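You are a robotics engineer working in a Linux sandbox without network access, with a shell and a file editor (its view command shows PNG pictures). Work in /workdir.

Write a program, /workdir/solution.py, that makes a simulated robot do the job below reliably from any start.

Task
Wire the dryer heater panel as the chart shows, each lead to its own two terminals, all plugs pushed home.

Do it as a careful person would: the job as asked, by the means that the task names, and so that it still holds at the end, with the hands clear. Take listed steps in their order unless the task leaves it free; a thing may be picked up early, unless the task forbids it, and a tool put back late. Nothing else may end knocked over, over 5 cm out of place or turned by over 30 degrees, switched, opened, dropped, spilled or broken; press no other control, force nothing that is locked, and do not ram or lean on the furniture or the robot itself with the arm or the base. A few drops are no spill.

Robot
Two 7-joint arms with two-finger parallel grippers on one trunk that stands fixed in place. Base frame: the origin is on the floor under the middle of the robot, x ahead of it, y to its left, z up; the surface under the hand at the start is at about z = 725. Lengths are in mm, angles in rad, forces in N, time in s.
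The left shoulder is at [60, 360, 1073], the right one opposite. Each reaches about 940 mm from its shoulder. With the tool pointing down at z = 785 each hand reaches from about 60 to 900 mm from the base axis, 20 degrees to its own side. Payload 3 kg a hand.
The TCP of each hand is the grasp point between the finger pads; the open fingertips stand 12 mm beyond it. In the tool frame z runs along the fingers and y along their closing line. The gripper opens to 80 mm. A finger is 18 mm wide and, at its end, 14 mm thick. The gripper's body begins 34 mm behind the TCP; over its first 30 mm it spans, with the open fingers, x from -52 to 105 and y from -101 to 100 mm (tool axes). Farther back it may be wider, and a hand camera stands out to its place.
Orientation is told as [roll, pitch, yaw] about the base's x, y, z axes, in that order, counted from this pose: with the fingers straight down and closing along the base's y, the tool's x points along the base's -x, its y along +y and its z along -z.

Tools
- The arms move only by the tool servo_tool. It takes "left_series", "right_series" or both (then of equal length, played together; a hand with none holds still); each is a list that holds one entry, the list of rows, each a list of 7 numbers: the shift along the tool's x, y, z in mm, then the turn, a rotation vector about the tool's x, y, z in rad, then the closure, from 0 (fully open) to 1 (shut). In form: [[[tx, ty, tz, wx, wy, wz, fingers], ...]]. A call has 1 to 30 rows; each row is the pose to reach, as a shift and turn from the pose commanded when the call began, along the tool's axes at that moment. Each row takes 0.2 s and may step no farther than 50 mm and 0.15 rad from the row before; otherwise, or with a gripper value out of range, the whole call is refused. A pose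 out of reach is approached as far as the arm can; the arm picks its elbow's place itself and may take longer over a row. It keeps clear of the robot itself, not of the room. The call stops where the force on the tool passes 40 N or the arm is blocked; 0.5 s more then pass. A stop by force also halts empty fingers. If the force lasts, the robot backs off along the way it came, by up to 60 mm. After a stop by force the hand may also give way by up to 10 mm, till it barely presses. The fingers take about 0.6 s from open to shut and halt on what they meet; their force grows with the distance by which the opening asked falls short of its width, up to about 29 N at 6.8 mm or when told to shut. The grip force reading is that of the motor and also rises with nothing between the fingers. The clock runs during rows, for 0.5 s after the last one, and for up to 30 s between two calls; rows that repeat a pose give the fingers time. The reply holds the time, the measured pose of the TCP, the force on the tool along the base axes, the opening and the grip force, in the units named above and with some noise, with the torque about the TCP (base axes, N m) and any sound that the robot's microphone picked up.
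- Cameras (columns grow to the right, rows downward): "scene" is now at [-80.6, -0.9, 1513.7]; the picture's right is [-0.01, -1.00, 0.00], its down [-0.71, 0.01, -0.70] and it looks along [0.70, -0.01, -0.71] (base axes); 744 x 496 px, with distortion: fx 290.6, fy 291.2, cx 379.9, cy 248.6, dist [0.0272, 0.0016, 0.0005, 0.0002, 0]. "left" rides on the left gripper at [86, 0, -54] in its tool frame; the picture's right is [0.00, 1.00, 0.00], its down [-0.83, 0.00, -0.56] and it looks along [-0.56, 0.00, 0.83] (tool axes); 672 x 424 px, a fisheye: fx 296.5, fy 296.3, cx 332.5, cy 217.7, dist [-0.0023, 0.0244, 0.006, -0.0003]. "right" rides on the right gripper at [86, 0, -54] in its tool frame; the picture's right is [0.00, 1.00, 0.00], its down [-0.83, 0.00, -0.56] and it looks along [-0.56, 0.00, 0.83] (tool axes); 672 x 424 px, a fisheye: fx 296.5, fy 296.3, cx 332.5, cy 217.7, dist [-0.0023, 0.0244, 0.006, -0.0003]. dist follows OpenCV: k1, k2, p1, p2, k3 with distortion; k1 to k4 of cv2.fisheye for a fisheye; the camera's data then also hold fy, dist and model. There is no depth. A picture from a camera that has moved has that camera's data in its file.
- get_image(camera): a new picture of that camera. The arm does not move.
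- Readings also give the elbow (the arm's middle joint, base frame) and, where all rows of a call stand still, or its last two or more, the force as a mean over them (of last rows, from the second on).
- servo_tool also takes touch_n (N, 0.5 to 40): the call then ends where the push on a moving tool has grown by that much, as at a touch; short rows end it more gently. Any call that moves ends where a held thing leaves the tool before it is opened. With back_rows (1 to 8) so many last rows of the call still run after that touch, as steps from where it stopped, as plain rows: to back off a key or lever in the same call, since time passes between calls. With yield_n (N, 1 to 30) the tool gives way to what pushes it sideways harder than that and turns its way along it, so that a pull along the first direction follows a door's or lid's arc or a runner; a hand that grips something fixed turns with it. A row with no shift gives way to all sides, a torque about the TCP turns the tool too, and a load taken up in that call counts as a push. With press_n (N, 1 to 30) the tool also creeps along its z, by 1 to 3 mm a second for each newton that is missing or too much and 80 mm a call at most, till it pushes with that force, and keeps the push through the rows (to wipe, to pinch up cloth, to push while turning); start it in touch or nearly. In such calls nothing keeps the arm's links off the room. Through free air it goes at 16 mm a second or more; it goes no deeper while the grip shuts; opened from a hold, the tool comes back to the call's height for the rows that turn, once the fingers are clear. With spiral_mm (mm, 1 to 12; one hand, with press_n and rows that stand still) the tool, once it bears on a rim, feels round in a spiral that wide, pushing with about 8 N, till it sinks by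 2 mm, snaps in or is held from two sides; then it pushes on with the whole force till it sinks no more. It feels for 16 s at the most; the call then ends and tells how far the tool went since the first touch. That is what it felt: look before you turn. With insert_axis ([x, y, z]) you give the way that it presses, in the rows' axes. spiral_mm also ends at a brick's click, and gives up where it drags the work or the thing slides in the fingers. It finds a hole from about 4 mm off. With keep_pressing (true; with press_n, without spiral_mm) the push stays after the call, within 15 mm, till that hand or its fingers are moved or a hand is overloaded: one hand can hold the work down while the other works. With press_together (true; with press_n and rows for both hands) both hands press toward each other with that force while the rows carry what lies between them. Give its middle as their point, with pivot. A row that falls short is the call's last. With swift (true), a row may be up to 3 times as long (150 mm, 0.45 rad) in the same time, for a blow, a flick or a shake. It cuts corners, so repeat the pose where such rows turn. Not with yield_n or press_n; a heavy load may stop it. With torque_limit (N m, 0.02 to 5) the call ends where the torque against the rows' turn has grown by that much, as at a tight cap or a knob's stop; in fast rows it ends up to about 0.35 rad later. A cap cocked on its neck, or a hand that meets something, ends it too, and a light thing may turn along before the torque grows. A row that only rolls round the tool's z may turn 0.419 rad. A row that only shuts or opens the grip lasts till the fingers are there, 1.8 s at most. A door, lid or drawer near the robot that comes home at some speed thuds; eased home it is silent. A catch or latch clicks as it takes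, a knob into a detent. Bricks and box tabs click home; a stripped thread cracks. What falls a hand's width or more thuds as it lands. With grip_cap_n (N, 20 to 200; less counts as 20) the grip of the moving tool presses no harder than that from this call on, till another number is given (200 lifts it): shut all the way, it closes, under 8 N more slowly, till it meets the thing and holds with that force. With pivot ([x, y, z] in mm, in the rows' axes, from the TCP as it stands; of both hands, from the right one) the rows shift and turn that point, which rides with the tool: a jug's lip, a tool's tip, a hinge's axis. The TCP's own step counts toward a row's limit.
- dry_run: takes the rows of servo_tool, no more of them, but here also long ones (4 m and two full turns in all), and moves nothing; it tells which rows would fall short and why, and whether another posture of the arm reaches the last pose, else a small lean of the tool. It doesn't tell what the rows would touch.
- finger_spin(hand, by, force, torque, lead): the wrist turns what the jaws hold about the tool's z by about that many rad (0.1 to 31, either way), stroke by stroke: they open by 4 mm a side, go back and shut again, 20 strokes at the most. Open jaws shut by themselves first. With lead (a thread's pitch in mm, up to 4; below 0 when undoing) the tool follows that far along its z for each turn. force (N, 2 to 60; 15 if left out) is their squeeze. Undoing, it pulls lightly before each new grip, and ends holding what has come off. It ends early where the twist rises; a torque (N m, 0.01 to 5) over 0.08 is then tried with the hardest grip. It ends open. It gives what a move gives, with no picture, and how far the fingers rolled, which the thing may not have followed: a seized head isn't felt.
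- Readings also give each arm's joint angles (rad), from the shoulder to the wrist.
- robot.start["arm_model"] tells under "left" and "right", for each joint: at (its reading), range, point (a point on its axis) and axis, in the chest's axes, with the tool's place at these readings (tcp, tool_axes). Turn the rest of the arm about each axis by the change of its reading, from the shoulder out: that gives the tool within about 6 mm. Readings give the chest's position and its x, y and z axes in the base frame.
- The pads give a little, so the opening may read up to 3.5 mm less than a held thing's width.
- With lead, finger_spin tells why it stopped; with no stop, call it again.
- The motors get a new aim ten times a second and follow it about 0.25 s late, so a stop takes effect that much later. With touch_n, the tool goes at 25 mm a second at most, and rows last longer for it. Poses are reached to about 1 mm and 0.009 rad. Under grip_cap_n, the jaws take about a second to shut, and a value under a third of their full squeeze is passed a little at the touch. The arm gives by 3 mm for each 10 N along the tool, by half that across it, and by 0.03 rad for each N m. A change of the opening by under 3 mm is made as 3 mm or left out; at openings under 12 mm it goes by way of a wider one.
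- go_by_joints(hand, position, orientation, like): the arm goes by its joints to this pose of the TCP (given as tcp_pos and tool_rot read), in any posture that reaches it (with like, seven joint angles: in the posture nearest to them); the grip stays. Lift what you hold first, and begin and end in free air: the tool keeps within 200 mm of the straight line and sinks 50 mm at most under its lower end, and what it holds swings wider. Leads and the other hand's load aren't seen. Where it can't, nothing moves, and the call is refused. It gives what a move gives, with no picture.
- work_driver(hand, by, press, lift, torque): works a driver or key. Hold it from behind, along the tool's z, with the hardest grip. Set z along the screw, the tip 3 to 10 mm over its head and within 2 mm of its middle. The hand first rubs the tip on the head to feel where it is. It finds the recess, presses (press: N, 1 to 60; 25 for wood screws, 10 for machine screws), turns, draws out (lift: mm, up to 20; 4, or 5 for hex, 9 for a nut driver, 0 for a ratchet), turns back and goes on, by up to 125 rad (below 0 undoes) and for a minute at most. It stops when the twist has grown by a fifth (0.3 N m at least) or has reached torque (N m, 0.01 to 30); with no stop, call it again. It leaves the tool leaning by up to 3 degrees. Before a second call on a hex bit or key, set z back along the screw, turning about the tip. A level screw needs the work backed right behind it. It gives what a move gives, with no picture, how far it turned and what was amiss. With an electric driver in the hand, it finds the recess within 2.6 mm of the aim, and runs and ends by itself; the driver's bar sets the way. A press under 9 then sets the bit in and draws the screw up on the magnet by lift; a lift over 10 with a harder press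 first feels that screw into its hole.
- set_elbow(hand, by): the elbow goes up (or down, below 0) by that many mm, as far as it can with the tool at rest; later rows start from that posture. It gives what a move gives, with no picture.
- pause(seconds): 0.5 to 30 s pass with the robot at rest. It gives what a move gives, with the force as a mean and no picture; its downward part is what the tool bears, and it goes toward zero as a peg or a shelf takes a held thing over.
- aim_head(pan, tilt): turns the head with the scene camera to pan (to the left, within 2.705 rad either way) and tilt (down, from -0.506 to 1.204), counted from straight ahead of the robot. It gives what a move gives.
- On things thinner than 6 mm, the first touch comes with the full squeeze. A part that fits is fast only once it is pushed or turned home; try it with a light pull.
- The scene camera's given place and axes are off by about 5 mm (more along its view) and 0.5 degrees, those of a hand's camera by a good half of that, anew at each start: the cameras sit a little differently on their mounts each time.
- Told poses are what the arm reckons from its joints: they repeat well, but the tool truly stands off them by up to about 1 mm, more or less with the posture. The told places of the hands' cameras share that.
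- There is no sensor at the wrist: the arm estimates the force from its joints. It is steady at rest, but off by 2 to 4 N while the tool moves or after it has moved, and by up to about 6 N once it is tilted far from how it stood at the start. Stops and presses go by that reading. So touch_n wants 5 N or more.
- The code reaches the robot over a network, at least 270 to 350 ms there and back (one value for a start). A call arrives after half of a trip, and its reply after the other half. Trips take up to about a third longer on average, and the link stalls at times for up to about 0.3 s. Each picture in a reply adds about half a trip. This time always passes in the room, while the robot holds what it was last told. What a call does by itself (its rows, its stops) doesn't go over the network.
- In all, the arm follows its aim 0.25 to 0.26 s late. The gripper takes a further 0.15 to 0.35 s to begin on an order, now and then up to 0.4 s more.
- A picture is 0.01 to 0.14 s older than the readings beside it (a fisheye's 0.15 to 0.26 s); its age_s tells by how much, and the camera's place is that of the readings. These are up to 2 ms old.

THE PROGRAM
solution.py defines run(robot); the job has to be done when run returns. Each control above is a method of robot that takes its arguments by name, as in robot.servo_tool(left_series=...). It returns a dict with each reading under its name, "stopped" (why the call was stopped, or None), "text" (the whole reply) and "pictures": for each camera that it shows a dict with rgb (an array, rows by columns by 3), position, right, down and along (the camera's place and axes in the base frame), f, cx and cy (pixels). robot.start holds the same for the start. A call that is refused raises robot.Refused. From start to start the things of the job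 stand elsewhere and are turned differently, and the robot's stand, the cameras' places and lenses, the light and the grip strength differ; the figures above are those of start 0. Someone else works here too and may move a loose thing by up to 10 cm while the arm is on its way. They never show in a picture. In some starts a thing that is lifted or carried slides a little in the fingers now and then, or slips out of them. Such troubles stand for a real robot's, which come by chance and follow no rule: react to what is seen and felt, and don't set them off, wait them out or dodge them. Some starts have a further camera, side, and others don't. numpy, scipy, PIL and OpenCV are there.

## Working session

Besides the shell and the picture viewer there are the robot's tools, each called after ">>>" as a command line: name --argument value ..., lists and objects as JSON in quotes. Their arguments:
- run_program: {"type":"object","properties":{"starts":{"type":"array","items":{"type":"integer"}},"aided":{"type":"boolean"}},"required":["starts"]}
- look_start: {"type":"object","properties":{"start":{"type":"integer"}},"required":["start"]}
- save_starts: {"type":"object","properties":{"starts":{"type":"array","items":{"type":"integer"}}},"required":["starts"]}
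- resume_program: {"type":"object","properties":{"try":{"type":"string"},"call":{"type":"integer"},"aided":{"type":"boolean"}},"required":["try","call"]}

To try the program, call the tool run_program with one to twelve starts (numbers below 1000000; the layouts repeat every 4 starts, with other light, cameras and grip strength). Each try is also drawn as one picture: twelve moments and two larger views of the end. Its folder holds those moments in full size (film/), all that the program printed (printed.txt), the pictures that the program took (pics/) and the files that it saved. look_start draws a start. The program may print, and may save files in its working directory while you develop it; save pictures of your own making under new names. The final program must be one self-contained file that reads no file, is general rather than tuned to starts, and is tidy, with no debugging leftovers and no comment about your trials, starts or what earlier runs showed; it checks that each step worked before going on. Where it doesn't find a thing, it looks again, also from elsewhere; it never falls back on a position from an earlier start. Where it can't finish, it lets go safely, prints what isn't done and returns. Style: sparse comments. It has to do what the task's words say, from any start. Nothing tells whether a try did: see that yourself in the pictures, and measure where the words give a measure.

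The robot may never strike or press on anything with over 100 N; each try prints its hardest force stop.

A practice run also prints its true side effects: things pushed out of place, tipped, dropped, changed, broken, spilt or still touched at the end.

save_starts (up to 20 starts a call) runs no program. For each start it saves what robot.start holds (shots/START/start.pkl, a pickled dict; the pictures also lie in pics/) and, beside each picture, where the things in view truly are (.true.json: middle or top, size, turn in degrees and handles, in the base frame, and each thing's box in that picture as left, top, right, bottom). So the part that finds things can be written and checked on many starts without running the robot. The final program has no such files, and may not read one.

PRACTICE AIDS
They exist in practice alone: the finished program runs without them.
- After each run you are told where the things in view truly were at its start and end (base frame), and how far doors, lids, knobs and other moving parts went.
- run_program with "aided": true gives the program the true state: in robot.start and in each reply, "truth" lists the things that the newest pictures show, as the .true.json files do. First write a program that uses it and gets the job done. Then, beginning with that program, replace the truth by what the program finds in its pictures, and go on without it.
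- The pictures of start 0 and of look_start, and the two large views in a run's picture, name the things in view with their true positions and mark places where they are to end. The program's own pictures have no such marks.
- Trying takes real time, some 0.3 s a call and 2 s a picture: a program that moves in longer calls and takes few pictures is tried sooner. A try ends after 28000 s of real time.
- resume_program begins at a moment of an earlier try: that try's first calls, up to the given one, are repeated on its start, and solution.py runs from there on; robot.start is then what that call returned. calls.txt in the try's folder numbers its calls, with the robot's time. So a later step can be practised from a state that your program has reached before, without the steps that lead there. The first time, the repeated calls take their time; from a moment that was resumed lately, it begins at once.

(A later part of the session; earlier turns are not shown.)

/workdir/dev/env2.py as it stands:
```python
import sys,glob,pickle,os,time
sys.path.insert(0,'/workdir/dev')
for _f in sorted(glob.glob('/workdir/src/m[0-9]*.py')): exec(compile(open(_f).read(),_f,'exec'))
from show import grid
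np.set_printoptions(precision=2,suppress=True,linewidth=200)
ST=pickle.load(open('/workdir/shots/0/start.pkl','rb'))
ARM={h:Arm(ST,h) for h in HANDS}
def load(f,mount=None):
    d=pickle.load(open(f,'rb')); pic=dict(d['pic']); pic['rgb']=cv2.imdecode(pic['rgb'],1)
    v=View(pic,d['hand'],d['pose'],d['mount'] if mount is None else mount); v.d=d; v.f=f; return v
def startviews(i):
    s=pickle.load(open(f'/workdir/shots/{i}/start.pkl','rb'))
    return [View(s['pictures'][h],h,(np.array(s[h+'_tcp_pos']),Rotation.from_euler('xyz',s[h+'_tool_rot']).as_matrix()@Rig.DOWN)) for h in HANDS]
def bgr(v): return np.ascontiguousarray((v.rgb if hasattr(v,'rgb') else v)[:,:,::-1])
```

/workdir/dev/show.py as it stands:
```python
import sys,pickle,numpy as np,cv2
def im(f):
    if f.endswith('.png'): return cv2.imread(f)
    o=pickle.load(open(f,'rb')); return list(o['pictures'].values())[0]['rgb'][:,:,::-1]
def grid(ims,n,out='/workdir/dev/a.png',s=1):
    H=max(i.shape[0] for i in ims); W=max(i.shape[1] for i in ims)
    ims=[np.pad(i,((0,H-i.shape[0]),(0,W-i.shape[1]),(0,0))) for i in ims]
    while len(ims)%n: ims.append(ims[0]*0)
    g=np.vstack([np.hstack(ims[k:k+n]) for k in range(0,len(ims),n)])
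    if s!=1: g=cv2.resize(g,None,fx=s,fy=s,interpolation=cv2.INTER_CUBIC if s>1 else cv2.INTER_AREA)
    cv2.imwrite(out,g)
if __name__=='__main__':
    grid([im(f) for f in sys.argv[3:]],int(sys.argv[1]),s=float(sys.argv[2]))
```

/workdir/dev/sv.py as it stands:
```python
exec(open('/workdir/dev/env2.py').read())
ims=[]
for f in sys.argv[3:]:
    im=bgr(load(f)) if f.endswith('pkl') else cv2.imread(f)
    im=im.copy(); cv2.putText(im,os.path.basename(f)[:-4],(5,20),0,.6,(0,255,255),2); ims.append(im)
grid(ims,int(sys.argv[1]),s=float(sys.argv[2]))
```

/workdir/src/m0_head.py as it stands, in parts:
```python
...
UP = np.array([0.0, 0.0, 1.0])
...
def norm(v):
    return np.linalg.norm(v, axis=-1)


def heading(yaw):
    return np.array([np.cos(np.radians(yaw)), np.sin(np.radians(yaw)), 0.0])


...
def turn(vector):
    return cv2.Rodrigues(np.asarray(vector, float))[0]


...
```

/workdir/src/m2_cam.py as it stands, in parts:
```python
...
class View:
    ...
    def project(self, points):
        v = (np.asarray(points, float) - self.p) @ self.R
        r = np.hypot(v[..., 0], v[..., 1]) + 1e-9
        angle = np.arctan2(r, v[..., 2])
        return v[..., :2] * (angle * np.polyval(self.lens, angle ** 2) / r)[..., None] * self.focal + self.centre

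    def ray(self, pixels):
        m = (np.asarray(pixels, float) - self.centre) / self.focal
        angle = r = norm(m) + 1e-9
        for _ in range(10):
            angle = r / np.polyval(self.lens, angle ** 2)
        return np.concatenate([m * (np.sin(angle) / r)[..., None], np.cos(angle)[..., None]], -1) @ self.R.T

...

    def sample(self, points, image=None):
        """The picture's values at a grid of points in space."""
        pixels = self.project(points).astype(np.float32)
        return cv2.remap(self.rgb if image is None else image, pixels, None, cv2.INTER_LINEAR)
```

>>> run_program --starts '[0,1,2,3,4,5,6,7,9,13,14,18]' --aided true

```text
start 0: the program ran to its end; ended at 51 s after 27 calls; force stops 0; side effects: none; picture: runs/012_start0/film.png
truly, at the start (base frame, mm): red lead middle [766.0, -244.0, 728.0]; red plug middle [640.0, -283.0, 730.0], turned -173.0 degrees; red plug middle [882.0, -177.0, 730.0], turned -150.0 degrees; orange lead middle [742.0, 393.0, 728.0]; orange plug middle [609.0, 413.0, 730.0], turned 178.0 degrees; orange plug middle [875.0, 374.0, 730.0], turned 164.0 degrees; yellow lead middle [787.0, 302.0, 728.0]; yellow plug middle [652.0, 296.0, 730.0], turned -171.0 degrees; yellow plug middle [921.0, 309.0, 730.0], turned 176.0 degrees; blue lead middle [694.0, 272.0, 728.0]; blue plug middle [559.0, 267.0, 730.0], turned -170.0 degrees; blue plug middle [828.0, 278.0, 730.0], turned 177.0 degrees; purple lead middle [790.0, -241.0, 729.0]; purple plug middle [658.0, -212.0, 730.0], turned 160.0 degrees; purple plug middle [923.0, -261.0, 730.0], turned -174.0 degrees; white lead middle [792.0, -363.0, 728.0]
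truly, at the end (base frame, mm): red lead middle [766.0, -244.0, 728.0]; red plug middle [640.0, -283.0, 730.0], turned -173.0 degrees; red plug middle [882.0, -177.0, 730.0], turned -150.0 degrees; orange lead middle [742.0, 393.0, 728.0]; orange plug middle [609.0, 413.0, 730.0], turned 178.0 degrees; orange plug middle [875.0, 374.0, 730.0], turned 164.0 degrees; yellow lead middle [787.0, 302.0, 728.0]; yellow plug middle [652.0, 296.0, 730.0], turned -171.0 degrees; yellow plug middle [921.0, 309.0, 730.0], turned 176.0 degrees; blue lead middle [694.0, 272.0, 728.0]; blue plug middle [559.0, 267.0, 730.0], turned -170.0 degrees; blue plug middle [828.0, 278.0, 730.0], turned 177.0 degrees; purple lead middle [790.0, -241.0, 729.0]; purple plug middle [658.0, -212.0, 730.0], turned 160.0 degrees; purple plug middle [923.0, -261.0, 730.0], turned -174.0 degrees; white lead middle [792.0, -363.0, 728.0]

start 1: the program ran to its end; ended at 52 s after 27 calls; force stops 0; side effects: none; picture: runs/012_start1/film.png
truly, at the start (base frame, mm): red lead middle [771.0, -229.0, 729.0]; red plug middle [646.0, -280.0, 730.0], turned -166.0 degrees; red plug middle [895.0, -177.0, 730.0], turned -156.0 degrees; orange lead middle [770.0, 429.0, 728.0]; orange plug middle [636.0, 444.0, 730.0], turned -180.0 degrees; orange plug middle [904.0, 416.0, 730.0], turned 167.0 degrees; yellow lead middle [689.0, 289.0, 728.0]; yellow plug middle [554.0, 296.0, 730.0], turned -177.0 degrees; yellow plug middle [823.0, 283.0, 730.0], turned 170.0 degrees; blue lead middle [754.0, 327.0, 728.0]; blue plug middle [619.0, 333.0, 730.0], turned -175.0 degrees; blue plug middle [889.0, 323.0, 730.0], turned 172.0 degrees; purple lead middle [765.0, -235.0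, 728.0]; purple plug middle [632.0, -218.0, 730.0], turned -171.0 degrees; purple plug middle [898.0, -251.0, 730.0], turned 172.0 degrees; white lead middle [678.0, -359.0, 728.0]
truly, at the end (base frame, mm): red lead middle [771.0, -229.0, 729.0]; red plug middle [646.0, -280.0, 730.0], turned -166.0 degrees; red plug middle [895.0, -177.0, 730.0], turned -156.0 degrees; orange lead middle [770.0, 429.0, 728.0]; orange plug middle [636.0, 444.0, 730.0], turned -180.0 degrees; orange plug middle [904.0, 416.0, 730.0], turned 167.0 degrees; yellow lead middle [689.0, 289.0, 728.0]; yellow plug middle [554.0, 296.0, 730.0], turned -177.0 degrees; yellow plug middle [823.0, 283.0, 730.0], turned 170.0 degrees; blue lead middle [754.0, 327.0, 728.0]; blue plug middle [619.0, 333.0, 730.0], turned -175.0 degrees; blue plug middle [889.0, 323.0, 730.0], turned 172.0 degrees; purple lead middle [765.0, -235.0, 728.0]; purple plug middle [632.0, -218.0, 730.0], turned -171.0 degrees; purple plug middle [898.0, -251.0, 730.0], turned 172.0 degrees; white lead middle [678.0, -359.0, 728.0]

start 2: the program ran to its end; ended at 48 s after 27 calls; force stops 0; side effects: none; picture: runs/012_start2/film.png
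truly, at the start (base frame, mm): red lead middle [756.0, -323.0, 729.0]; red plug middle [631.0, -273.0, 730.0], turned 160.0 degrees; red plug middle [883.0, -367.0, 730.0], turned 164.0 degrees; orange lead middle [797.0, 425.0, 728.0]; orange plug middle [662.0, 429.0, 730.0], turned -175.0 degrees; orange plug middle [932.0, 421.0, 730.0], turned 171.0 degrees; yellow lead middle [703.0, 267.0, 728.0]; yellow plug middle [570.0, 246.0, 730.0], turned -165.0 degrees; yellow plug middle [836.0, 288.0, 730.0], turned -178.0 degrees; blue lead middle [772.0, 308.0, 728.0]; blue plug middle [638.0, 325.0, 730.0], turned -180.0 degrees; blue plug middle [906.0, 292.0, 730.0], turned 167.0 degrees; purple lead middle [679.0, -211.0, 728.0]; purple plug middle [548.0, -180.0, 730.0], turned 173.0 degrees; purple plug middle [811.0, -241.0, 730.0], turned 160.0 degrees; white lead middle [773.0, -304.0, 728.0]
truly, at the end (base frame, mm): red lead middle [756.0, -323.0, 729.0]; red plug middle [631.0, -273.0, 730.0], turned 160.0 degrees; red plug middle [883.0, -367.0, 730.0], turned 164.0 degrees; orange lead middle [797.0, 425.0, 728.0]; orange plug middle [662.0, 429.0, 730.0], turned -175.0 degrees; orange plug middle [932.0, 421.0, 730.0], turned 171.0 degrees; yellow lead middle [703.0, 267.0, 728.0]; yellow plug middle [570.0, 246.0, 730.0], turned -165.0 degrees; yellow plug middle [836.0, 288.0, 730.0], turned -178.0 degrees; blue lead middle [772.0, 308.0, 728.0]; blue plug middle [638.0, 325.0, 730.0], turned -180.0 degrees; blue plug middle [906.0, 292.0, 730.0], turned 167.0 degrees; purple lead middle [679.0, -211.0, 728.0]; purple plug middle [548.0, -180.0, 730.0], turned 173.0 degrees; purple plug middle [811.0, -241.0, 730.0], turned 160.0 degrees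; white lead middle [773.0, -304.0, 728.0]

start 3: the program ran to its end; ended at 48 s after 27 calls; force stops 0; side effects: none; picture: runs/012_start3/film.png
truly, at the start (base frame, mm): red lead middle [679.0, -275.0, 728.0]; red plug middle [545.0, -266.0, 730.0], turned -177.0 degrees; red plug middle [814.0, -281.0, 730.0], turned 172.0 degrees; orange lead middle [766.0, 412.0, 728.0]; orange plug middle [635.0, 443.0, 730.0], turned 173.0 degrees; orange plug middle [898.0, 383.0, 730.0], turned 160.0 degrees; yellow lead middle [751.0, 272.0, 728.0]; yellow plug middle [620.0, 303.0, 730.0], turned 173.0 degrees; yellow plug middle [882.0, 241.0, 730.0], turned 159.0 degrees; blue lead middle [695.0, 376.0, 728.0]; blue plug middle [572.0, 431.0, 730.0], turned 164.0 degrees; blue plug middle [819.0, 323.0, 730.0], turned 151.0 degrees; purple lead middle [735.0, -226.0, 728.0]; purple plug middle [601.0, -219.0, 730.0], turned -176.0 degrees; purple plug middle [870.0, -232.0, 730.0], turned 170.0 degrees; white lead middle [707.0, -358.0, 728.0]
truly, at the end (base frame, mm): red lead middle [679.0, -275.0, 728.0]; red plug middle [545.0, -266.0, 730.0], turned -177.0 degrees; red plug middle [814.0, -281.0, 730.0], turned 172.0 degrees; orange lead middle [766.0, 412.0, 728.0]; orange plug middle [635.0, 443.0, 730.0], turned 173.0 degrees; orange plug middle [898.0, 383.0, 730.0], turned 160.0 degrees; yellow lead middle [751.0, 272.0, 728.0]; yellow plug middle [620.0, 303.0, 730.0], turned 173.0 degrees; yellow plug middle [882.0, 241.0, 730.0], turned 159.0 degrees; blue lead middle [695.0, 376.0, 728.0]; blue plug middle [572.0, 431.0, 730.0], turned 164.0 degrees; blue plug middle [819.0, 323.0, 730.0], turned 151.0 degrees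; purple lead middle [735.0, -226.0, 728.0]; purple plug middle [601.0, -219.0, 730.0], turned -176.0 degrees; purple plug middle [870.0, -232.0, 730.0], turned 170.0 degrees; white lead middle [707.0, -358.0, 728.0]

start 4: the program ran to its end; ended at 50 s after 27 calls; force stops 0; side effects: none; picture: runs/012_start4/film.png
truly, at the start (base frame, mm): red lead middle [766.0, -243.0, 728.0]; red plug middle [640.0, -283.0, 730.0], turned -173.0 degrees; red plug middle [883.0, -176.0, 730.0], turned -150.0 degrees; orange lead middle [742.0, 393.0, 728.0]; orange plug middle [609.0, 413.0, 730.0], turned 178.0 degrees; orange plug middle [875.0, 375.0, 730.0], turned 164.0 degrees; yellow lead middle [787.0, 302.0, 728.0]; yellow plug middle [652.0, 296.0, 730.0], turned -171.0 degrees; yellow plug middle [921.0, 310.0, 730.0], turned 176.0 degrees; blue lead middle [693.0, 272.0, 728.0]; blue plug middle [559.0, 267.0, 730.0], turned -170.0 degrees; blue plug middle [828.0, 278.0, 730.0], turned 177.0 degrees; purple lead middle [790.0, -241.0, 729.0]; purple plug middle [658.0, -212.0, 730.0], turned 160.0 degrees; purple plug middle [923.0, -261.0, 730.0], turned -174.0 degrees; white lead middle [792.0, -363.0, 728.0]
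truly, at the end (base frame, mm): red lead middle [766.0, -243.0, 728.0]; red plug middle [640.0, -283.0, 730.0], turned -173.0 degrees; red plug middle [883.0, -176.0, 730.0], turned -150.0 degrees; orange lead middle [742.0, 393.0, 728.0]; orange plug middle [609.0, 413.0, 730.0], turned 178.0 degrees; orange plug middle [875.0, 375.0, 730.0], turned 164.0 degrees; yellow lead middle [787.0, 302.0, 728.0]; yellow plug middle [652.0, 296.0, 730.0], turned -171.0 degrees; yellow plug middle [921.0, 310.0, 730.0], turned 176.0 degrees; blue lead middle [693.0, 272.0, 728.0]; blue plug middle [559.0, 267.0, 730.0], turned -170.0 degrees; blue plug middle [828.0, 278.0, 730.0], turned 177.0 degrees; purple lead middle [790.0, -241.0, 729.0]; purple plug middle [658.0, -212.0, 730.0], turned 160.0 degrees; purple plug middle [923.0, -261.0, 730.0], turned -174.0 degrees; white lead middle [792.0, -363.0, 728.0]

start 5: the program ran to its end; ended at 50 s after 27 calls; force stops 0; side effects: none; picture: runs/012_start5/film.png
truly, at the start (base frame, mm): red lead middle [771.0, -229.0, 729.0]; red plug middle [646.0, -280.0, 730.0], turned -166.0 degrees; red plug middle [895.0, -177.0, 730.0], turned -156.0 degrees; orange lead middle [770.0, 429.0, 728.0]; orange plug middle [636.0, 444.0, 730.0], turned -180.0 degrees; orange plug middle [904.0, 416.0, 730.0], turned 167.0 degrees; yellow lead middle [689.0, 289.0, 728.0]; yellow plug middle [554.0, 296.0, 730.0], turned -177.0 degrees; yellow plug middle [823.0, 283.0, 730.0], turned 170.0 degrees; blue lead middle [754.0, 327.0, 728.0]; blue plug middle [619.0, 333.0, 730.0], turned -175.0 degrees; blue plug middle [889.0, 323.0, 730.0], turned 172.0 degrees; purple lead middle [765.0, -235.0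, 728.0]; purple plug middle [632.0, -218.0, 730.0], turned -171.0 degrees; purple plug middle [898.0, -251.0, 730.0], turned 172.0 degrees; white lead middle [678.0, -359.0, 728.0]
truly, at the end (base frame, mm): red lead middle [771.0, -229.0, 729.0]; red plug middle [646.0, -280.0, 730.0], turned -166.0 degrees; red plug middle [895.0, -177.0, 730.0], turned -156.0 degrees; orange lead middle [770.0, 429.0, 728.0]; orange plug middle [636.0, 444.0, 730.0], turned -180.0 degrees; orange plug middle [904.0, 416.0, 730.0], turned 167.0 degrees; yellow lead middle [689.0, 289.0, 728.0]; yellow plug middle [554.0, 296.0, 730.0], turned -177.0 degrees; yellow plug middle [823.0, 283.0, 730.0], turned 170.0 degrees; blue lead middle [754.0, 327.0, 728.0]; blue plug middle [619.0, 333.0, 730.0], turned -175.0 degrees; blue plug middle [889.0, 323.0, 730.0], turned 172.0 degrees; purple lead middle [765.0, -235.0, 728.0]; purple plug middle [632.0, -218.0, 730.0], turned -171.0 degrees; purple plug middle [898.0, -251.0, 730.0], turned 172.0 degrees; white lead middle [678.0, -359.0, 728.0]

start 6: the program ran to its end; ended at 47 s after 27 calls; force stops 0; side effects: none; picture: runs/012_start6/film.png
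truly, at the start (base frame, mm): red lead middle [756.0, -323.0, 729.0]; red plug middle [631.0, -273.0, 730.0], turned 160.0 degrees; red plug middle [883.0, -367.0, 730.0], turned 164.0 degrees; orange lead middle [797.0, 425.0, 728.0]; orange plug middle [662.0, 429.0, 730.0], turned -175.0 degrees; orange plug middle [932.0, 421.0, 730.0], turned 171.0 degrees; yellow lead middle [703.0, 267.0, 728.0]; yellow plug middle [570.0, 246.0, 730.0], turned -165.0 degrees; yellow plug middle [836.0, 288.0, 730.0], turned -178.0 degrees; blue lead middle [772.0, 308.0, 728.0]; blue plug middle [638.0, 325.0, 730.0], turned -180.0 degrees; blue plug middle [906.0, 292.0, 730.0], turned 167.0 degrees; purple lead middle [679.0, -211.0, 728.0]; purple plug middle [548.0, -180.0, 730.0], turned 173.0 degrees; purple plug middle [811.0, -241.0, 730.0], turned 160.0 degrees; white lead middle [773.0, -304.0, 728.0]
truly, at the end (base frame, mm): red lead middle [756.0, -323.0, 729.0]; red plug middle [631.0, -273.0, 730.0], turned 160.0 degrees; red plug middle [883.0, -367.0, 730.0], turned 164.0 degrees; orange lead middle [797.0, 425.0, 728.0]; orange plug middle [662.0, 429.0, 730.0], turned -175.0 degrees; orange plug middle [932.0, 421.0, 730.0], turned 171.0 degrees; yellow lead middle [703.0, 267.0, 728.0]; yellow plug middle [570.0, 246.0, 730.0], turned -165.0 degrees; yellow plug middle [836.0, 288.0, 730.0], turned -178.0 degrees; blue lead middle [772.0, 308.0, 728.0]; blue plug middle [638.0, 325.0, 730.0], turned -180.0 degrees; blue plug middle [906.0, 292.0, 730.0], turned 167.0 degrees; purple lead middle [679.0, -211.0, 728.0]; purple plug middle [548.0, -180.0, 730.0], turned 173.0 degrees; purple plug middle [811.0, -241.0, 730.0], turned 160.0 degrees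; white lead middle [773.0, -304.0, 728.0]

start 7: the program ran to its end; ended at 49 s after 27 calls; force stops 0; side effects: none; picture: runs/012_start7/film.png
truly, at the start (base frame, mm): red lead middle [679.0, -275.0, 728.0]; red plug middle [545.0, -266.0, 730.0], turned -177.0 degrees; red plug middle [814.0, -281.0, 730.0], turned 172.0 degrees; orange lead middle [766.0, 412.0, 728.0]; orange plug middle [635.0, 443.0, 730.0], turned 173.0 degrees; orange plug middle [898.0, 383.0, 730.0], turned 160.0 degrees; yellow lead middle [751.0, 272.0, 728.0]; yellow plug middle [620.0, 303.0, 730.0], turned 173.0 degrees; yellow plug middle [882.0, 241.0, 730.0], turned 159.0 degrees; blue lead middle [695.0, 376.0, 728.0]; blue plug middle [572.0, 431.0, 730.0], turned 164.0 degrees; blue plug middle [819.0, 323.0, 730.0], turned 151.0 degrees; purple lead middle [735.0, -226.0, 728.0]; purple plug middle [601.0, -219.0, 730.0], turned -176.0 degrees; purple plug middle [870.0, -232.0, 730.0], turned 170.0 degrees; white lead middle [707.0, -358.0, 728.0]
truly, at the end (base frame, mm): red lead middle [679.0, -275.0, 728.0]; red plug middle [545.0, -266.0, 730.0], turned -177.0 degrees; red plug middle [814.0, -281.0, 730.0], turned 172.0 degrees; orange lead middle [766.0, 412.0, 728.0]; orange plug middle [635.0, 443.0, 730.0], turned 173.0 degrees; orange plug middle [898.0, 383.0, 730.0], turned 160.0 degrees; yellow lead middle [751.0, 272.0, 728.0]; yellow plug middle [620.0, 303.0, 730.0], turned 173.0 degrees; yellow plug middle [882.0, 241.0, 730.0], turned 159.0 degrees; blue lead middle [695.0, 376.0, 728.0]; blue plug middle [572.0, 431.0, 730.0], turned 164.0 degrees; blue plug middle [819.0, 323.0, 730.0], turned 151.0 degrees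; purple lead middle [735.0, -226.0, 728.0]; purple plug middle [601.0, -219.0, 730.0], turned -176.0 degrees; purple plug middle [870.0, -232.0, 730.0], turned 170.0 degrees; white lead middle [707.0, -358.0, 728.0]

start 9: the program ran to its end; ended at 49 s after 27 calls; force stops 0; side effects: none; picture: runs/012_start9/film.png
truly, at the start (base frame, mm): red lead middle [771.0, -229.0, 729.0]; red plug middle [646.0, -280.0, 730.0], turned -166.0 degrees; red plug middle [895.0, -177.0, 730.0], turned -156.0 degrees; orange lead middle [770.0, 429.0, 728.0]; orange plug middle [636.0, 444.0, 730.0], turned -180.0 degrees; orange plug middle [904.0, 416.0, 730.0], turned 167.0 degrees; yellow lead middle [689.0, 289.0, 728.0]; yellow plug middle [554.0, 296.0, 730.0], turned -177.0 degrees; yellow plug middle [823.0, 283.0, 730.0], turned 170.0 degrees; blue lead middle [754.0, 327.0, 728.0]; blue plug middle [619.0, 333.0, 730.0], turned -175.0 degrees; blue plug middle [889.0, 323.0, 730.0], turned 172.0 degrees; purple lead middle [765.0, -235.0, 728.0]; purple plug middle [632.0, -218.0, 730.0], turned -171.0 degrees; purple plug middle [898.0, -251.0, 730.0], turned 172.0 degrees; white lead middle [678.0, -359.0, 728.0]
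truly, at the end (base frame, mm): red lead middle [771.0, -229.0, 729.0]; red plug middle [646.0, -280.0, 730.0], turned -166.0 degrees; red plug middle [895.0, -177.0, 730.0], turned -156.0 degrees; orange lead middle [770.0, 429.0, 728.0]; orange plug middle [636.0, 444.0, 730.0], turned -180.0 degrees; orange plug middle [904.0, 416.0, 730.0], turned 167.0 degrees; yellow lead middle [689.0, 289.0, 728.0]; yellow plug middle [554.0, 296.0, 730.0], turned -177.0 degrees; yellow plug middle [823.0, 283.0, 730.0], turned 170.0 degrees; blue lead middle [754.0, 327.0, 728.0]; blue plug middle [619.0, 333.0, 730.0], turned -175.0 degrees; blue plug middle [889.0, 323.0, 730.0], turned 172.0 degrees; purple lead middle [765.0, -235.0, 728.0]; purple plug middle [632.0, -218.0, 730.0], turned -171.0 degrees; purple plug middle [898.0, -251.0, 730.0], turned 172.0 degrees; white lead middle [678.0, -359.0, 728.0]

start 13: the program ran to its end; ended at 49 s after 27 calls; force stops 0; side effects: none; picture: runs/012_start13/film.png
truly, at the start (base frame, mm): red lead middle [771.0, -229.0, 729.0]; red plug middle [646.0, -280.0, 730.0], turned -166.0 degrees; red plug middle [895.0, -177.0, 730.0], turned -156.0 degrees; orange lead middle [770.0, 429.0, 728.0]; orange plug middle [636.0, 444.0, 730.0], turned -180.0 degrees; orange plug middle [904.0, 416.0, 730.0], turned 167.0 degrees; yellow lead middle [689.0, 289.0, 728.0]; yellow plug middle [554.0, 296.0, 730.0], turned -177.0 degrees; yellow plug middle [823.0, 283.0, 730.0], turned 170.0 degrees; blue lead middle [754.0, 327.0, 728.0]; blue plug middle [619.0, 333.0, 730.0], turned -175.0 degrees; blue plug middle [889.0, 323.0, 730.0], turned 172.0 degrees; purple lead middle [765.0,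 -235.0, 728.0]; purple plug middle [632.0, -218.0, 730.0], turned -171.0 degrees; purple plug middle [898.0, -251.0, 730.0], turned 172.0 degrees; white lead middle [678.0, -359.0, 728.0]
truly, at the end (base frame, mm): red lead middle [771.0, -229.0, 729.0]; red plug middle [646.0, -280.0, 730.0], turned -166.0 degrees; red plug middle [895.0, -177.0, 730.0], turned -156.0 degrees; orange lead middle [770.0, 429.0, 728.0]; orange plug middle [636.0, 444.0, 730.0], turned -180.0 degrees; orange plug middle [904.0, 416.0, 730.0], turned 167.0 degrees; yellow lead middle [689.0, 289.0, 728.0]; yellow plug middle [554.0, 296.0, 730.0], turned -177.0 degrees; yellow plug middle [823.0, 283.0, 730.0], turned 170.0 degrees; blue lead middle [754.0, 327.0, 728.0]; blue plug middle [619.0, 333.0, 730.0], turned -175.0 degrees; blue plug middle [889.0, 323.0, 730.0], turned 172.0 degrees; purple lead middle [765.0, -235.0, 728.0]; purple plug middle [632.0, -218.0, 730.0], turned -171.0 degrees; purple plug middle [898.0, -251.0, 730.0], turned 172.0 degrees; white lead middle [678.0, -359.0, 728.0]

start 14: the program ran to its end; ended at 50 s after 27 calls; force stops 0; side effects: none; picture: runs/012_start14/film.png
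truly, at the start (base frame, mm): red lead middle [756.0, -323.0, 729.0]; red plug middle [631.0, -273.0, 730.0], turned 160.0 degrees; red plug middle [883.0, -367.0, 730.0], turned 164.0 degrees; orange lead middle [797.0, 425.0, 728.0]; orange plug middle [662.0, 429.0, 730.0], turned -175.0 degrees; orange plug middle [932.0, 421.0, 730.0], turned 171.0 degrees; yellow lead middle [703.0, 267.0, 728.0]; yellow plug middle [570.0, 246.0, 730.0], turned -165.0 degrees; yellow plug middle [836.0, 288.0, 730.0], turned -178.0 degrees; blue lead middle [772.0, 308.0, 728.0]; blue plug middle [638.0, 325.0, 730.0], turned -180.0 degrees; blue plug middle [906.0, 292.0, 730.0], turned 167.0 degrees; purple lead middle [679.0, -211.0, 728.0]; purple plug middle [548.0, -180.0, 730.0], turned 173.0 degrees; purple plug middle [811.0, -241.0, 730.0], turned 160.0 degrees; white lead middle [773.0, -304.0, 728.0]
truly, at the end (base frame, mm): red lead middle [756.0, -323.0, 729.0]; red plug middle [631.0, -273.0, 730.0], turned 160.0 degrees; red plug middle [883.0, -367.0, 730.0], turned 164.0 degrees; orange lead middle [797.0, 425.0, 728.0]; orange plug middle [662.0, 429.0, 730.0], turned -175.0 degrees; orange plug middle [932.0, 421.0, 730.0], turned 171.0 degrees; yellow lead middle [703.0, 267.0, 728.0]; yellow plug middle [570.0, 246.0, 730.0], turned -165.0 degrees; yellow plug middle [836.0, 288.0, 730.0], turned -178.0 degrees; blue lead middle [772.0, 308.0, 728.0]; blue plug middle [638.0, 325.0, 730.0], turned -180.0 degrees; blue plug middle [906.0, 292.0, 730.0], turned 167.0 degrees; purple lead middle [679.0, -211.0, 728.0]; purple plug middle [548.0, -180.0, 730.0], turned 173.0 degrees; purple plug middle [811.0, -241.0, 730.0], turned 160.0 degrees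; white lead middle [773.0, -304.0, 728.0]

start 18: the program ran to its end; ended at 48 s after 27 calls; force stops 0; side effects: none; picture: runs/012_start18/film.png
truly, at the start (base frame, mm): red lead middle [756.0, -323.0, 729.0]; red plug middle [631.0, -273.0, 730.0], turned 160.0 degrees; red plug middle [883.0, -367.0, 730.0], turned 164.0 degrees; orange lead middle [797.0, 425.0, 728.0]; orange plug middle [662.0, 429.0, 730.0], turned -175.0 degrees; orange plug middle [932.0, 421.0, 730.0], turned 171.0 degrees; yellow lead middle [703.0, 267.0, 728.0]; yellow plug middle [570.0, 246.0, 730.0], turned -165.0 degrees; yellow plug middle [836.0, 288.0, 730.0], turned -178.0 degrees; blue lead middle [772.0, 308.0, 728.0]; blue plug middle [638.0, 325.0, 730.0], turned -180.0 degrees; blue plug middle [906.0, 292.0, 730.0], turned 167.0 degrees; purple lead middle [679.0, -211.0, 728.0]; purple plug middle [548.0, -180.0, 730.0], turned 173.0 degrees; purple plug middle [811.0, -241.0, 730.0], turned 160.0 degrees; white lead middle [773.0, -304.0, 728.0]
truly, at the end (base frame, mm): red lead middle [756.0, -323.0, 729.0]; red plug middle [631.0, -273.0, 730.0], turned 160.0 degrees; red plug middle [883.0, -367.0, 730.0], turned 164.0 degrees; orange lead middle [797.0, 425.0, 728.0]; orange plug middle [662.0, 429.0, 730.0], turned -175.0 degrees; orange plug middle [932.0, 421.0, 730.0], turned 171.0 degrees; yellow lead middle [703.0, 267.0, 728.0]; yellow plug middle [570.0, 246.0, 730.0], turned -165.0 degrees; yellow plug middle [836.0, 288.0, 730.0], turned -178.0 degrees; blue lead middle [772.0, 308.0, 728.0]; blue plug middle [638.0, 325.0, 730.0], turned -180.0 degrees; blue plug middle [906.0, 292.0, 730.0], turned 167.0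 degrees; purple lead middle [679.0, -211.0, 728.0]; purple plug middle [548.0, -180.0, 730.0], turned 173.0 degrees; purple plug middle [811.0, -241.0, 730.0], turned 160.0 degrees; white lead middle [773.0, -304.0, 728.0]
```

```bash
cd /workdir; ls runs
```

```text
002_start1
003_start0
004_start0
005_start0
006_start0
007_start0
008_start0
009_start0
010_start0
011_start0
012_start0
012_start1
012_start13
012_start14
012_start18
012_start2
012_start3
012_start4
012_start5
012_start6
012_start7
012_start9
```

```bash
cd /workdir; cat runs/012_start*/printed.txt | head; ls runs/012_start0; python3 dev/sv.py 3 0.9 runs/012_start2/v*_left*.pkl runs/012_start2/v*right_s[13].pkl runs/012_start2/v*right_leads.pkl
```

```text
calls.txt
film
film.png
pics
printed.txt
solution.py
v0003_left_s0.pkl
v0005_left_s1.pkl
v0007_left_s2.pkl
v0009_left_s3.pkl
v0011_left_chart.pkl
v0013_left_leads.pkl
v0016_right_s0.pkl
v0018_right_s1.pkl
v0020_right_s2.pkl
v0022_right_s3.pkl
v0024_right_chart.pkl
v0026_right_leads.pkl
```

View /workdir/dev/a.png

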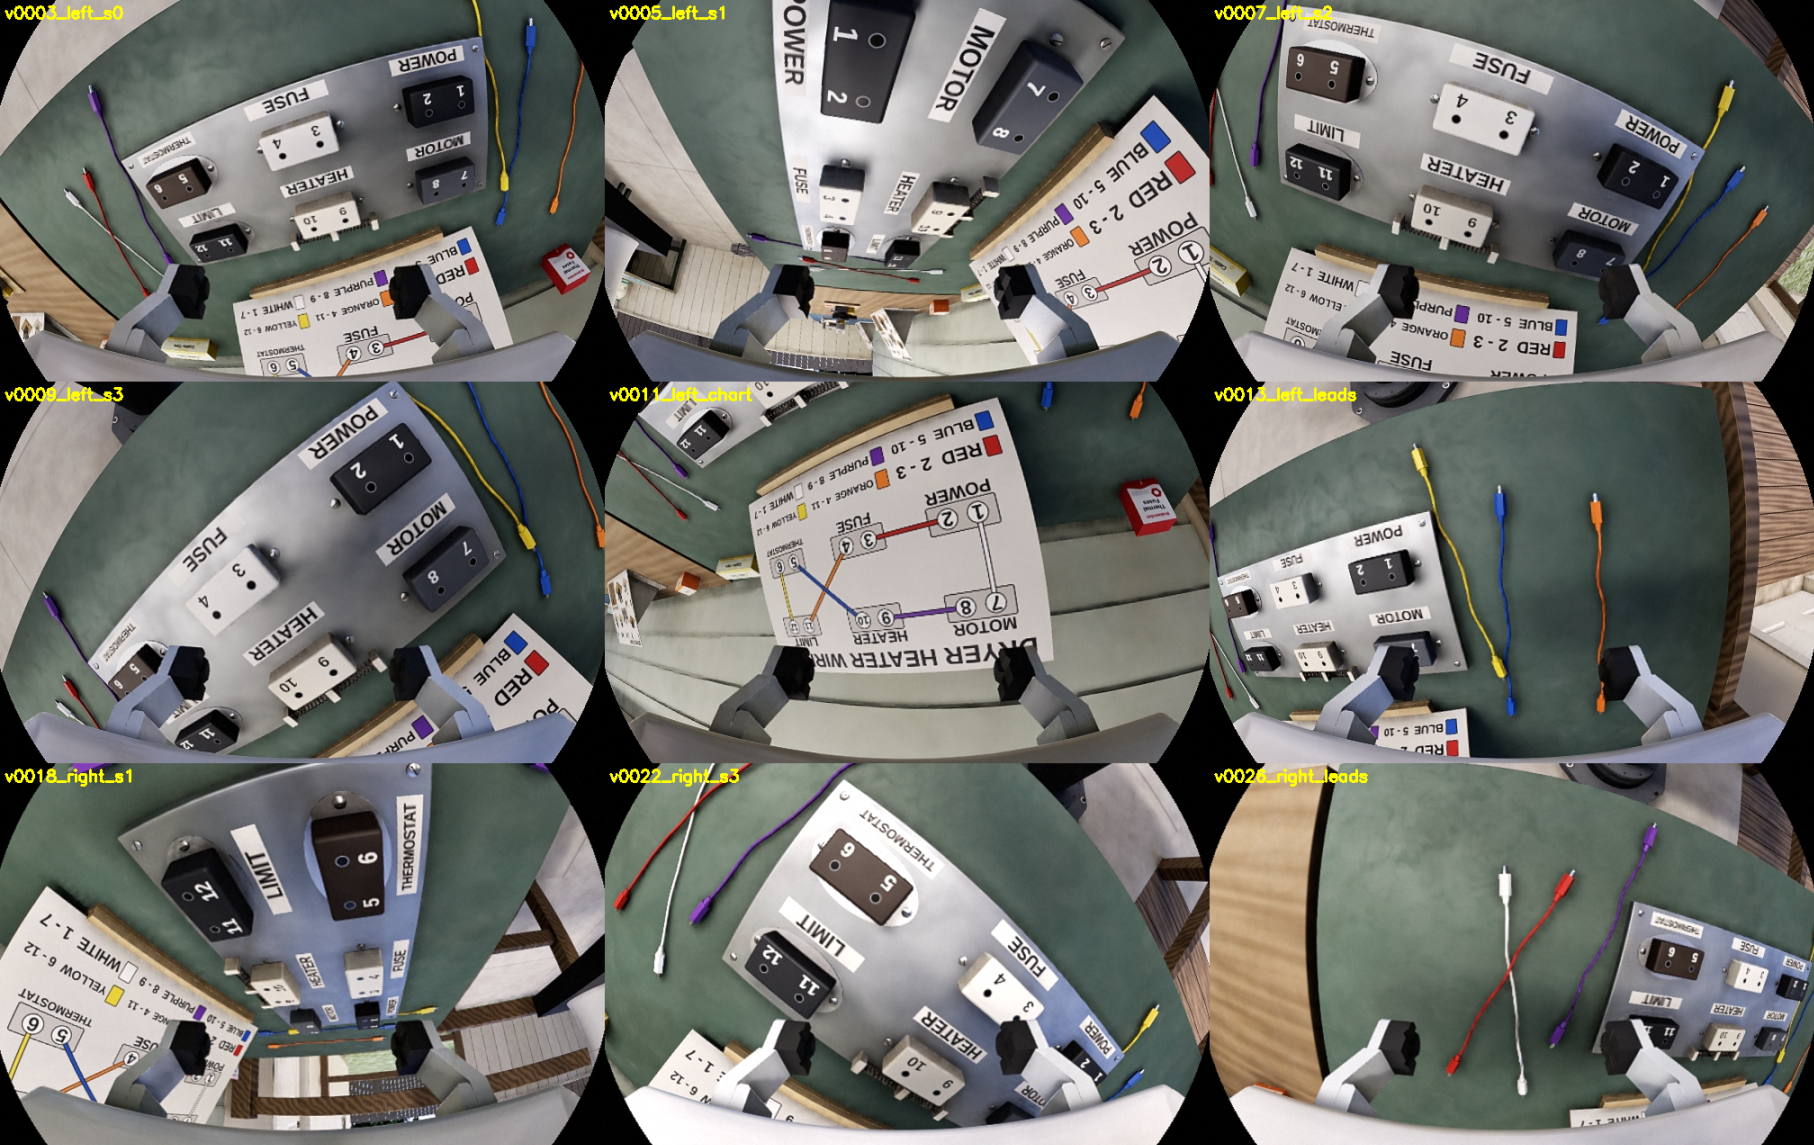

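```bash
cd /workdir; cat > src/m3a_panel.py <<'E'
# -------------------------------------------------------------------- panel

BLOCK_Z = 761.0
TERMINALS = np.array([[x, y, 0] for x in (-50, 50) for y in (169, 131, 19, -19, -131, -169)], float)
PALE = (2, 3, 8, 9)


def level_grid(origin, yaw, half, pitch):
    """Points of a level patch: rows run along the heading, columns to its left."""
    a, b = (np.arange(-round(h / pitch), round(h / pitch) + 1) * pitch for h in half)
    return origin + a[:, None, None] * heading(yaw) + b[None, :, None] * heading(yaw + 90)


def peak(score):
    """Row and column of the highest score, between pixels."""
    at = np.array(np.unravel_index(np.argmax(score), score.shape))
    fine = at.astype(float)
    for axis, step in enumerate(np.eye(2, dtype=int)):
        if 0 < at[axis] < score.shape[axis] - 1:
            low, mid, high = (score[tuple(at + k * step)] for k in (-1, 0, 1))
            fine[axis] += 0.5 * (high - low) / (2 * mid - low - high + 1e-12)
    return fine


class Panel:
    def __init__(self, centre, yaw):
        self.centre, self.yaw = np.asarray(centre, float), yaw
        self.R = turn(UP * np.radians(yaw))
        self.sockets = self.centre + TERMINALS @ self.R.T

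    def distance(self, points):
        """Distance from the base plate, seen from above."""
        local = (np.asarray(points) - self.centre) @ self.R
        return norm(np.maximum(np.abs(local[..., :2] + [13, 0]) - [91, 211], 0))


def find_panel(views):
    """Rough place of the panel, from its pattern of dark and pale blocks."""
    best, pitch = (0, None), 3.0
    middles = (TERMINALS[::2, :2] + TERMINALS[1::2, :2]) / 2 - [5, 0]
    for yaw in np.arange(-40, 41, 2.0):
        grid = level_grid(np.array([740, 0, BLOCK_Z]), yaw, (280, 480), pitch)
        contrast = []
        for view in views:
            shade = np.log(view.sample(grid).mean(-1).astype(np.float32) + 25)
            step = cv2.blur(shade, (21, 9)) - cv2.blur(shade, (41, 25))
            contrast.append(np.where(view.sees(grid), step, np.nan))
        seen = np.isfinite(contrast).sum(0)
        contrast = np.nansum(contrast, 0) / np.maximum(seen, 1)
        score = sum(np.minimum(0.45, ndimage.shift(contrast, -m / pitch, order=1) * (1 if 2 * i in PALE else -1))
                    for i, m in enumerate(middles))
        if score.max() > best[0]:
            best = score.max(), Panel(grid[np.unravel_index(score.argmax(), score.shape)], yaw)
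    return best[1] if best[0] > 0.9 else None


E
python3 - <<'E'
s=open('/workdir/src/m2_cam.py').read()
s=s.replace('''    def sample(self''','''    def sees(self, points):
        """Whether the points are in the picture and clear of the open gripper."""
        u, v = np.moveaxis((self.project(points) - self.centre) / self.focal, -1, 0)
        fingers = (v > 0.2) & (np.abs(u) > 0.3)
        return (np.hypot(u, v) < 1.08) & (v > -0.69) & (v < 0.5) & ~fingers

    def sample(self''')
open('/workdir/src/m2_cam.py','w').write(s)
E
cat > dev/t3.py <<'E'
exec(open('/workdir/dev/env2.py').read())
for i in range(20):
    t=time.time(); P=find_panel(startviews(i)); print(i,P and (P.centre,P.yaw),time.time()-t)
v=startviews(0)[0]
uv=np.stack(np.meshgrid(np.arange(672),np.arange(424)),-1)
m=v.sees(v.p+v.ray(uv)*100)
ims=[(bgr(v)*(.5+.5*m[...,None])).astype(np.uint8)]
rows=[]
for k in (0,2,5,13):
  for f in sorted(glob.glob(f'runs/012_start{k}/v*left_s[01].pkl')):
    v=load(f); P=find_panel(startviews(k))
    rows.append(np.hstack([bgr(v.sample(level_grid(s,P.yaw,(14,14),.25)))[::-1,::-1] for s in P.sockets]))
grid([np.vstack(rows)]+ims,1)
E
python3 dev/t3.py
```

```text
0 (array([725.94,  29.09, 761.  ]), np.float64(4.0)) 0.8927731513977051
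1 (array([730.9 ,  29.21, 761.  ]), np.float64(6.0)) 0.9127197265625
2 (array([728.23,  25.91, 761.  ]), np.float64(6.0)) 0.8974742889404297
3 (array([736.86,  29.84, 761.  ]), np.float64(6.0)) 0.9206531047821045
4 (array([732.15,  17.27, 761.  ]), np.float64(6.0)) 0.8923931121826172
5 (array([730.9 ,  29.21, 761.  ]), np.float64(6.0)) 0.8138341903686523
6 (array([727.91,  28.89, 761.  ]), np.float64(6.0)) 0.8651537895202637
7 (array([731.52,  23.24, 761.  ]), np.float64(6.0)) 0.8409285545349121
8 (array([726.91,  28.46, 761.  ]), np.float64(8.0)) 0.8206303119659424
9 (array([734.71,  32.71, 761.  ]), np.float64(4.0)) 0.8630812168121338
10 (array([730.9 ,  29.21, 761.  ]), np.float64(6.0)) 0.8150038719177246
11 (array([734.91,  29.72, 761.  ]), np.float64(4.0)) 0.7768130302429199
12 (array([727.91,  28.89, 761.  ]), np.float64(6.0)) 0.8223214149475098
13 (array([736.54,  24.5 , 761.  ]), np.float64(-6.0)) 0.8656222820281982
14 (array([733.57,  32.51, 761.  ]), np.float64(6.0)) 0.847374677658081
15 (array([729.96,  38.16, 761.  ]), np.float64(6.0)) 0.8297879695892334
16 (array([728.23,  25.91, 761.  ]), np.float64(6.0)) 0.7850799560546875
17 (array([730.9 ,  29.21, 761.  ]), np.float64(6.0)) 0.8741533756256104
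18 (array([733.88,  29.52, 761.  ]), np.float64(6.0)) 0.8761270046234131
19 (array([733.87,  27.79, 761.  ]), np.float64(-6.0)) 0.9020023345947266
```

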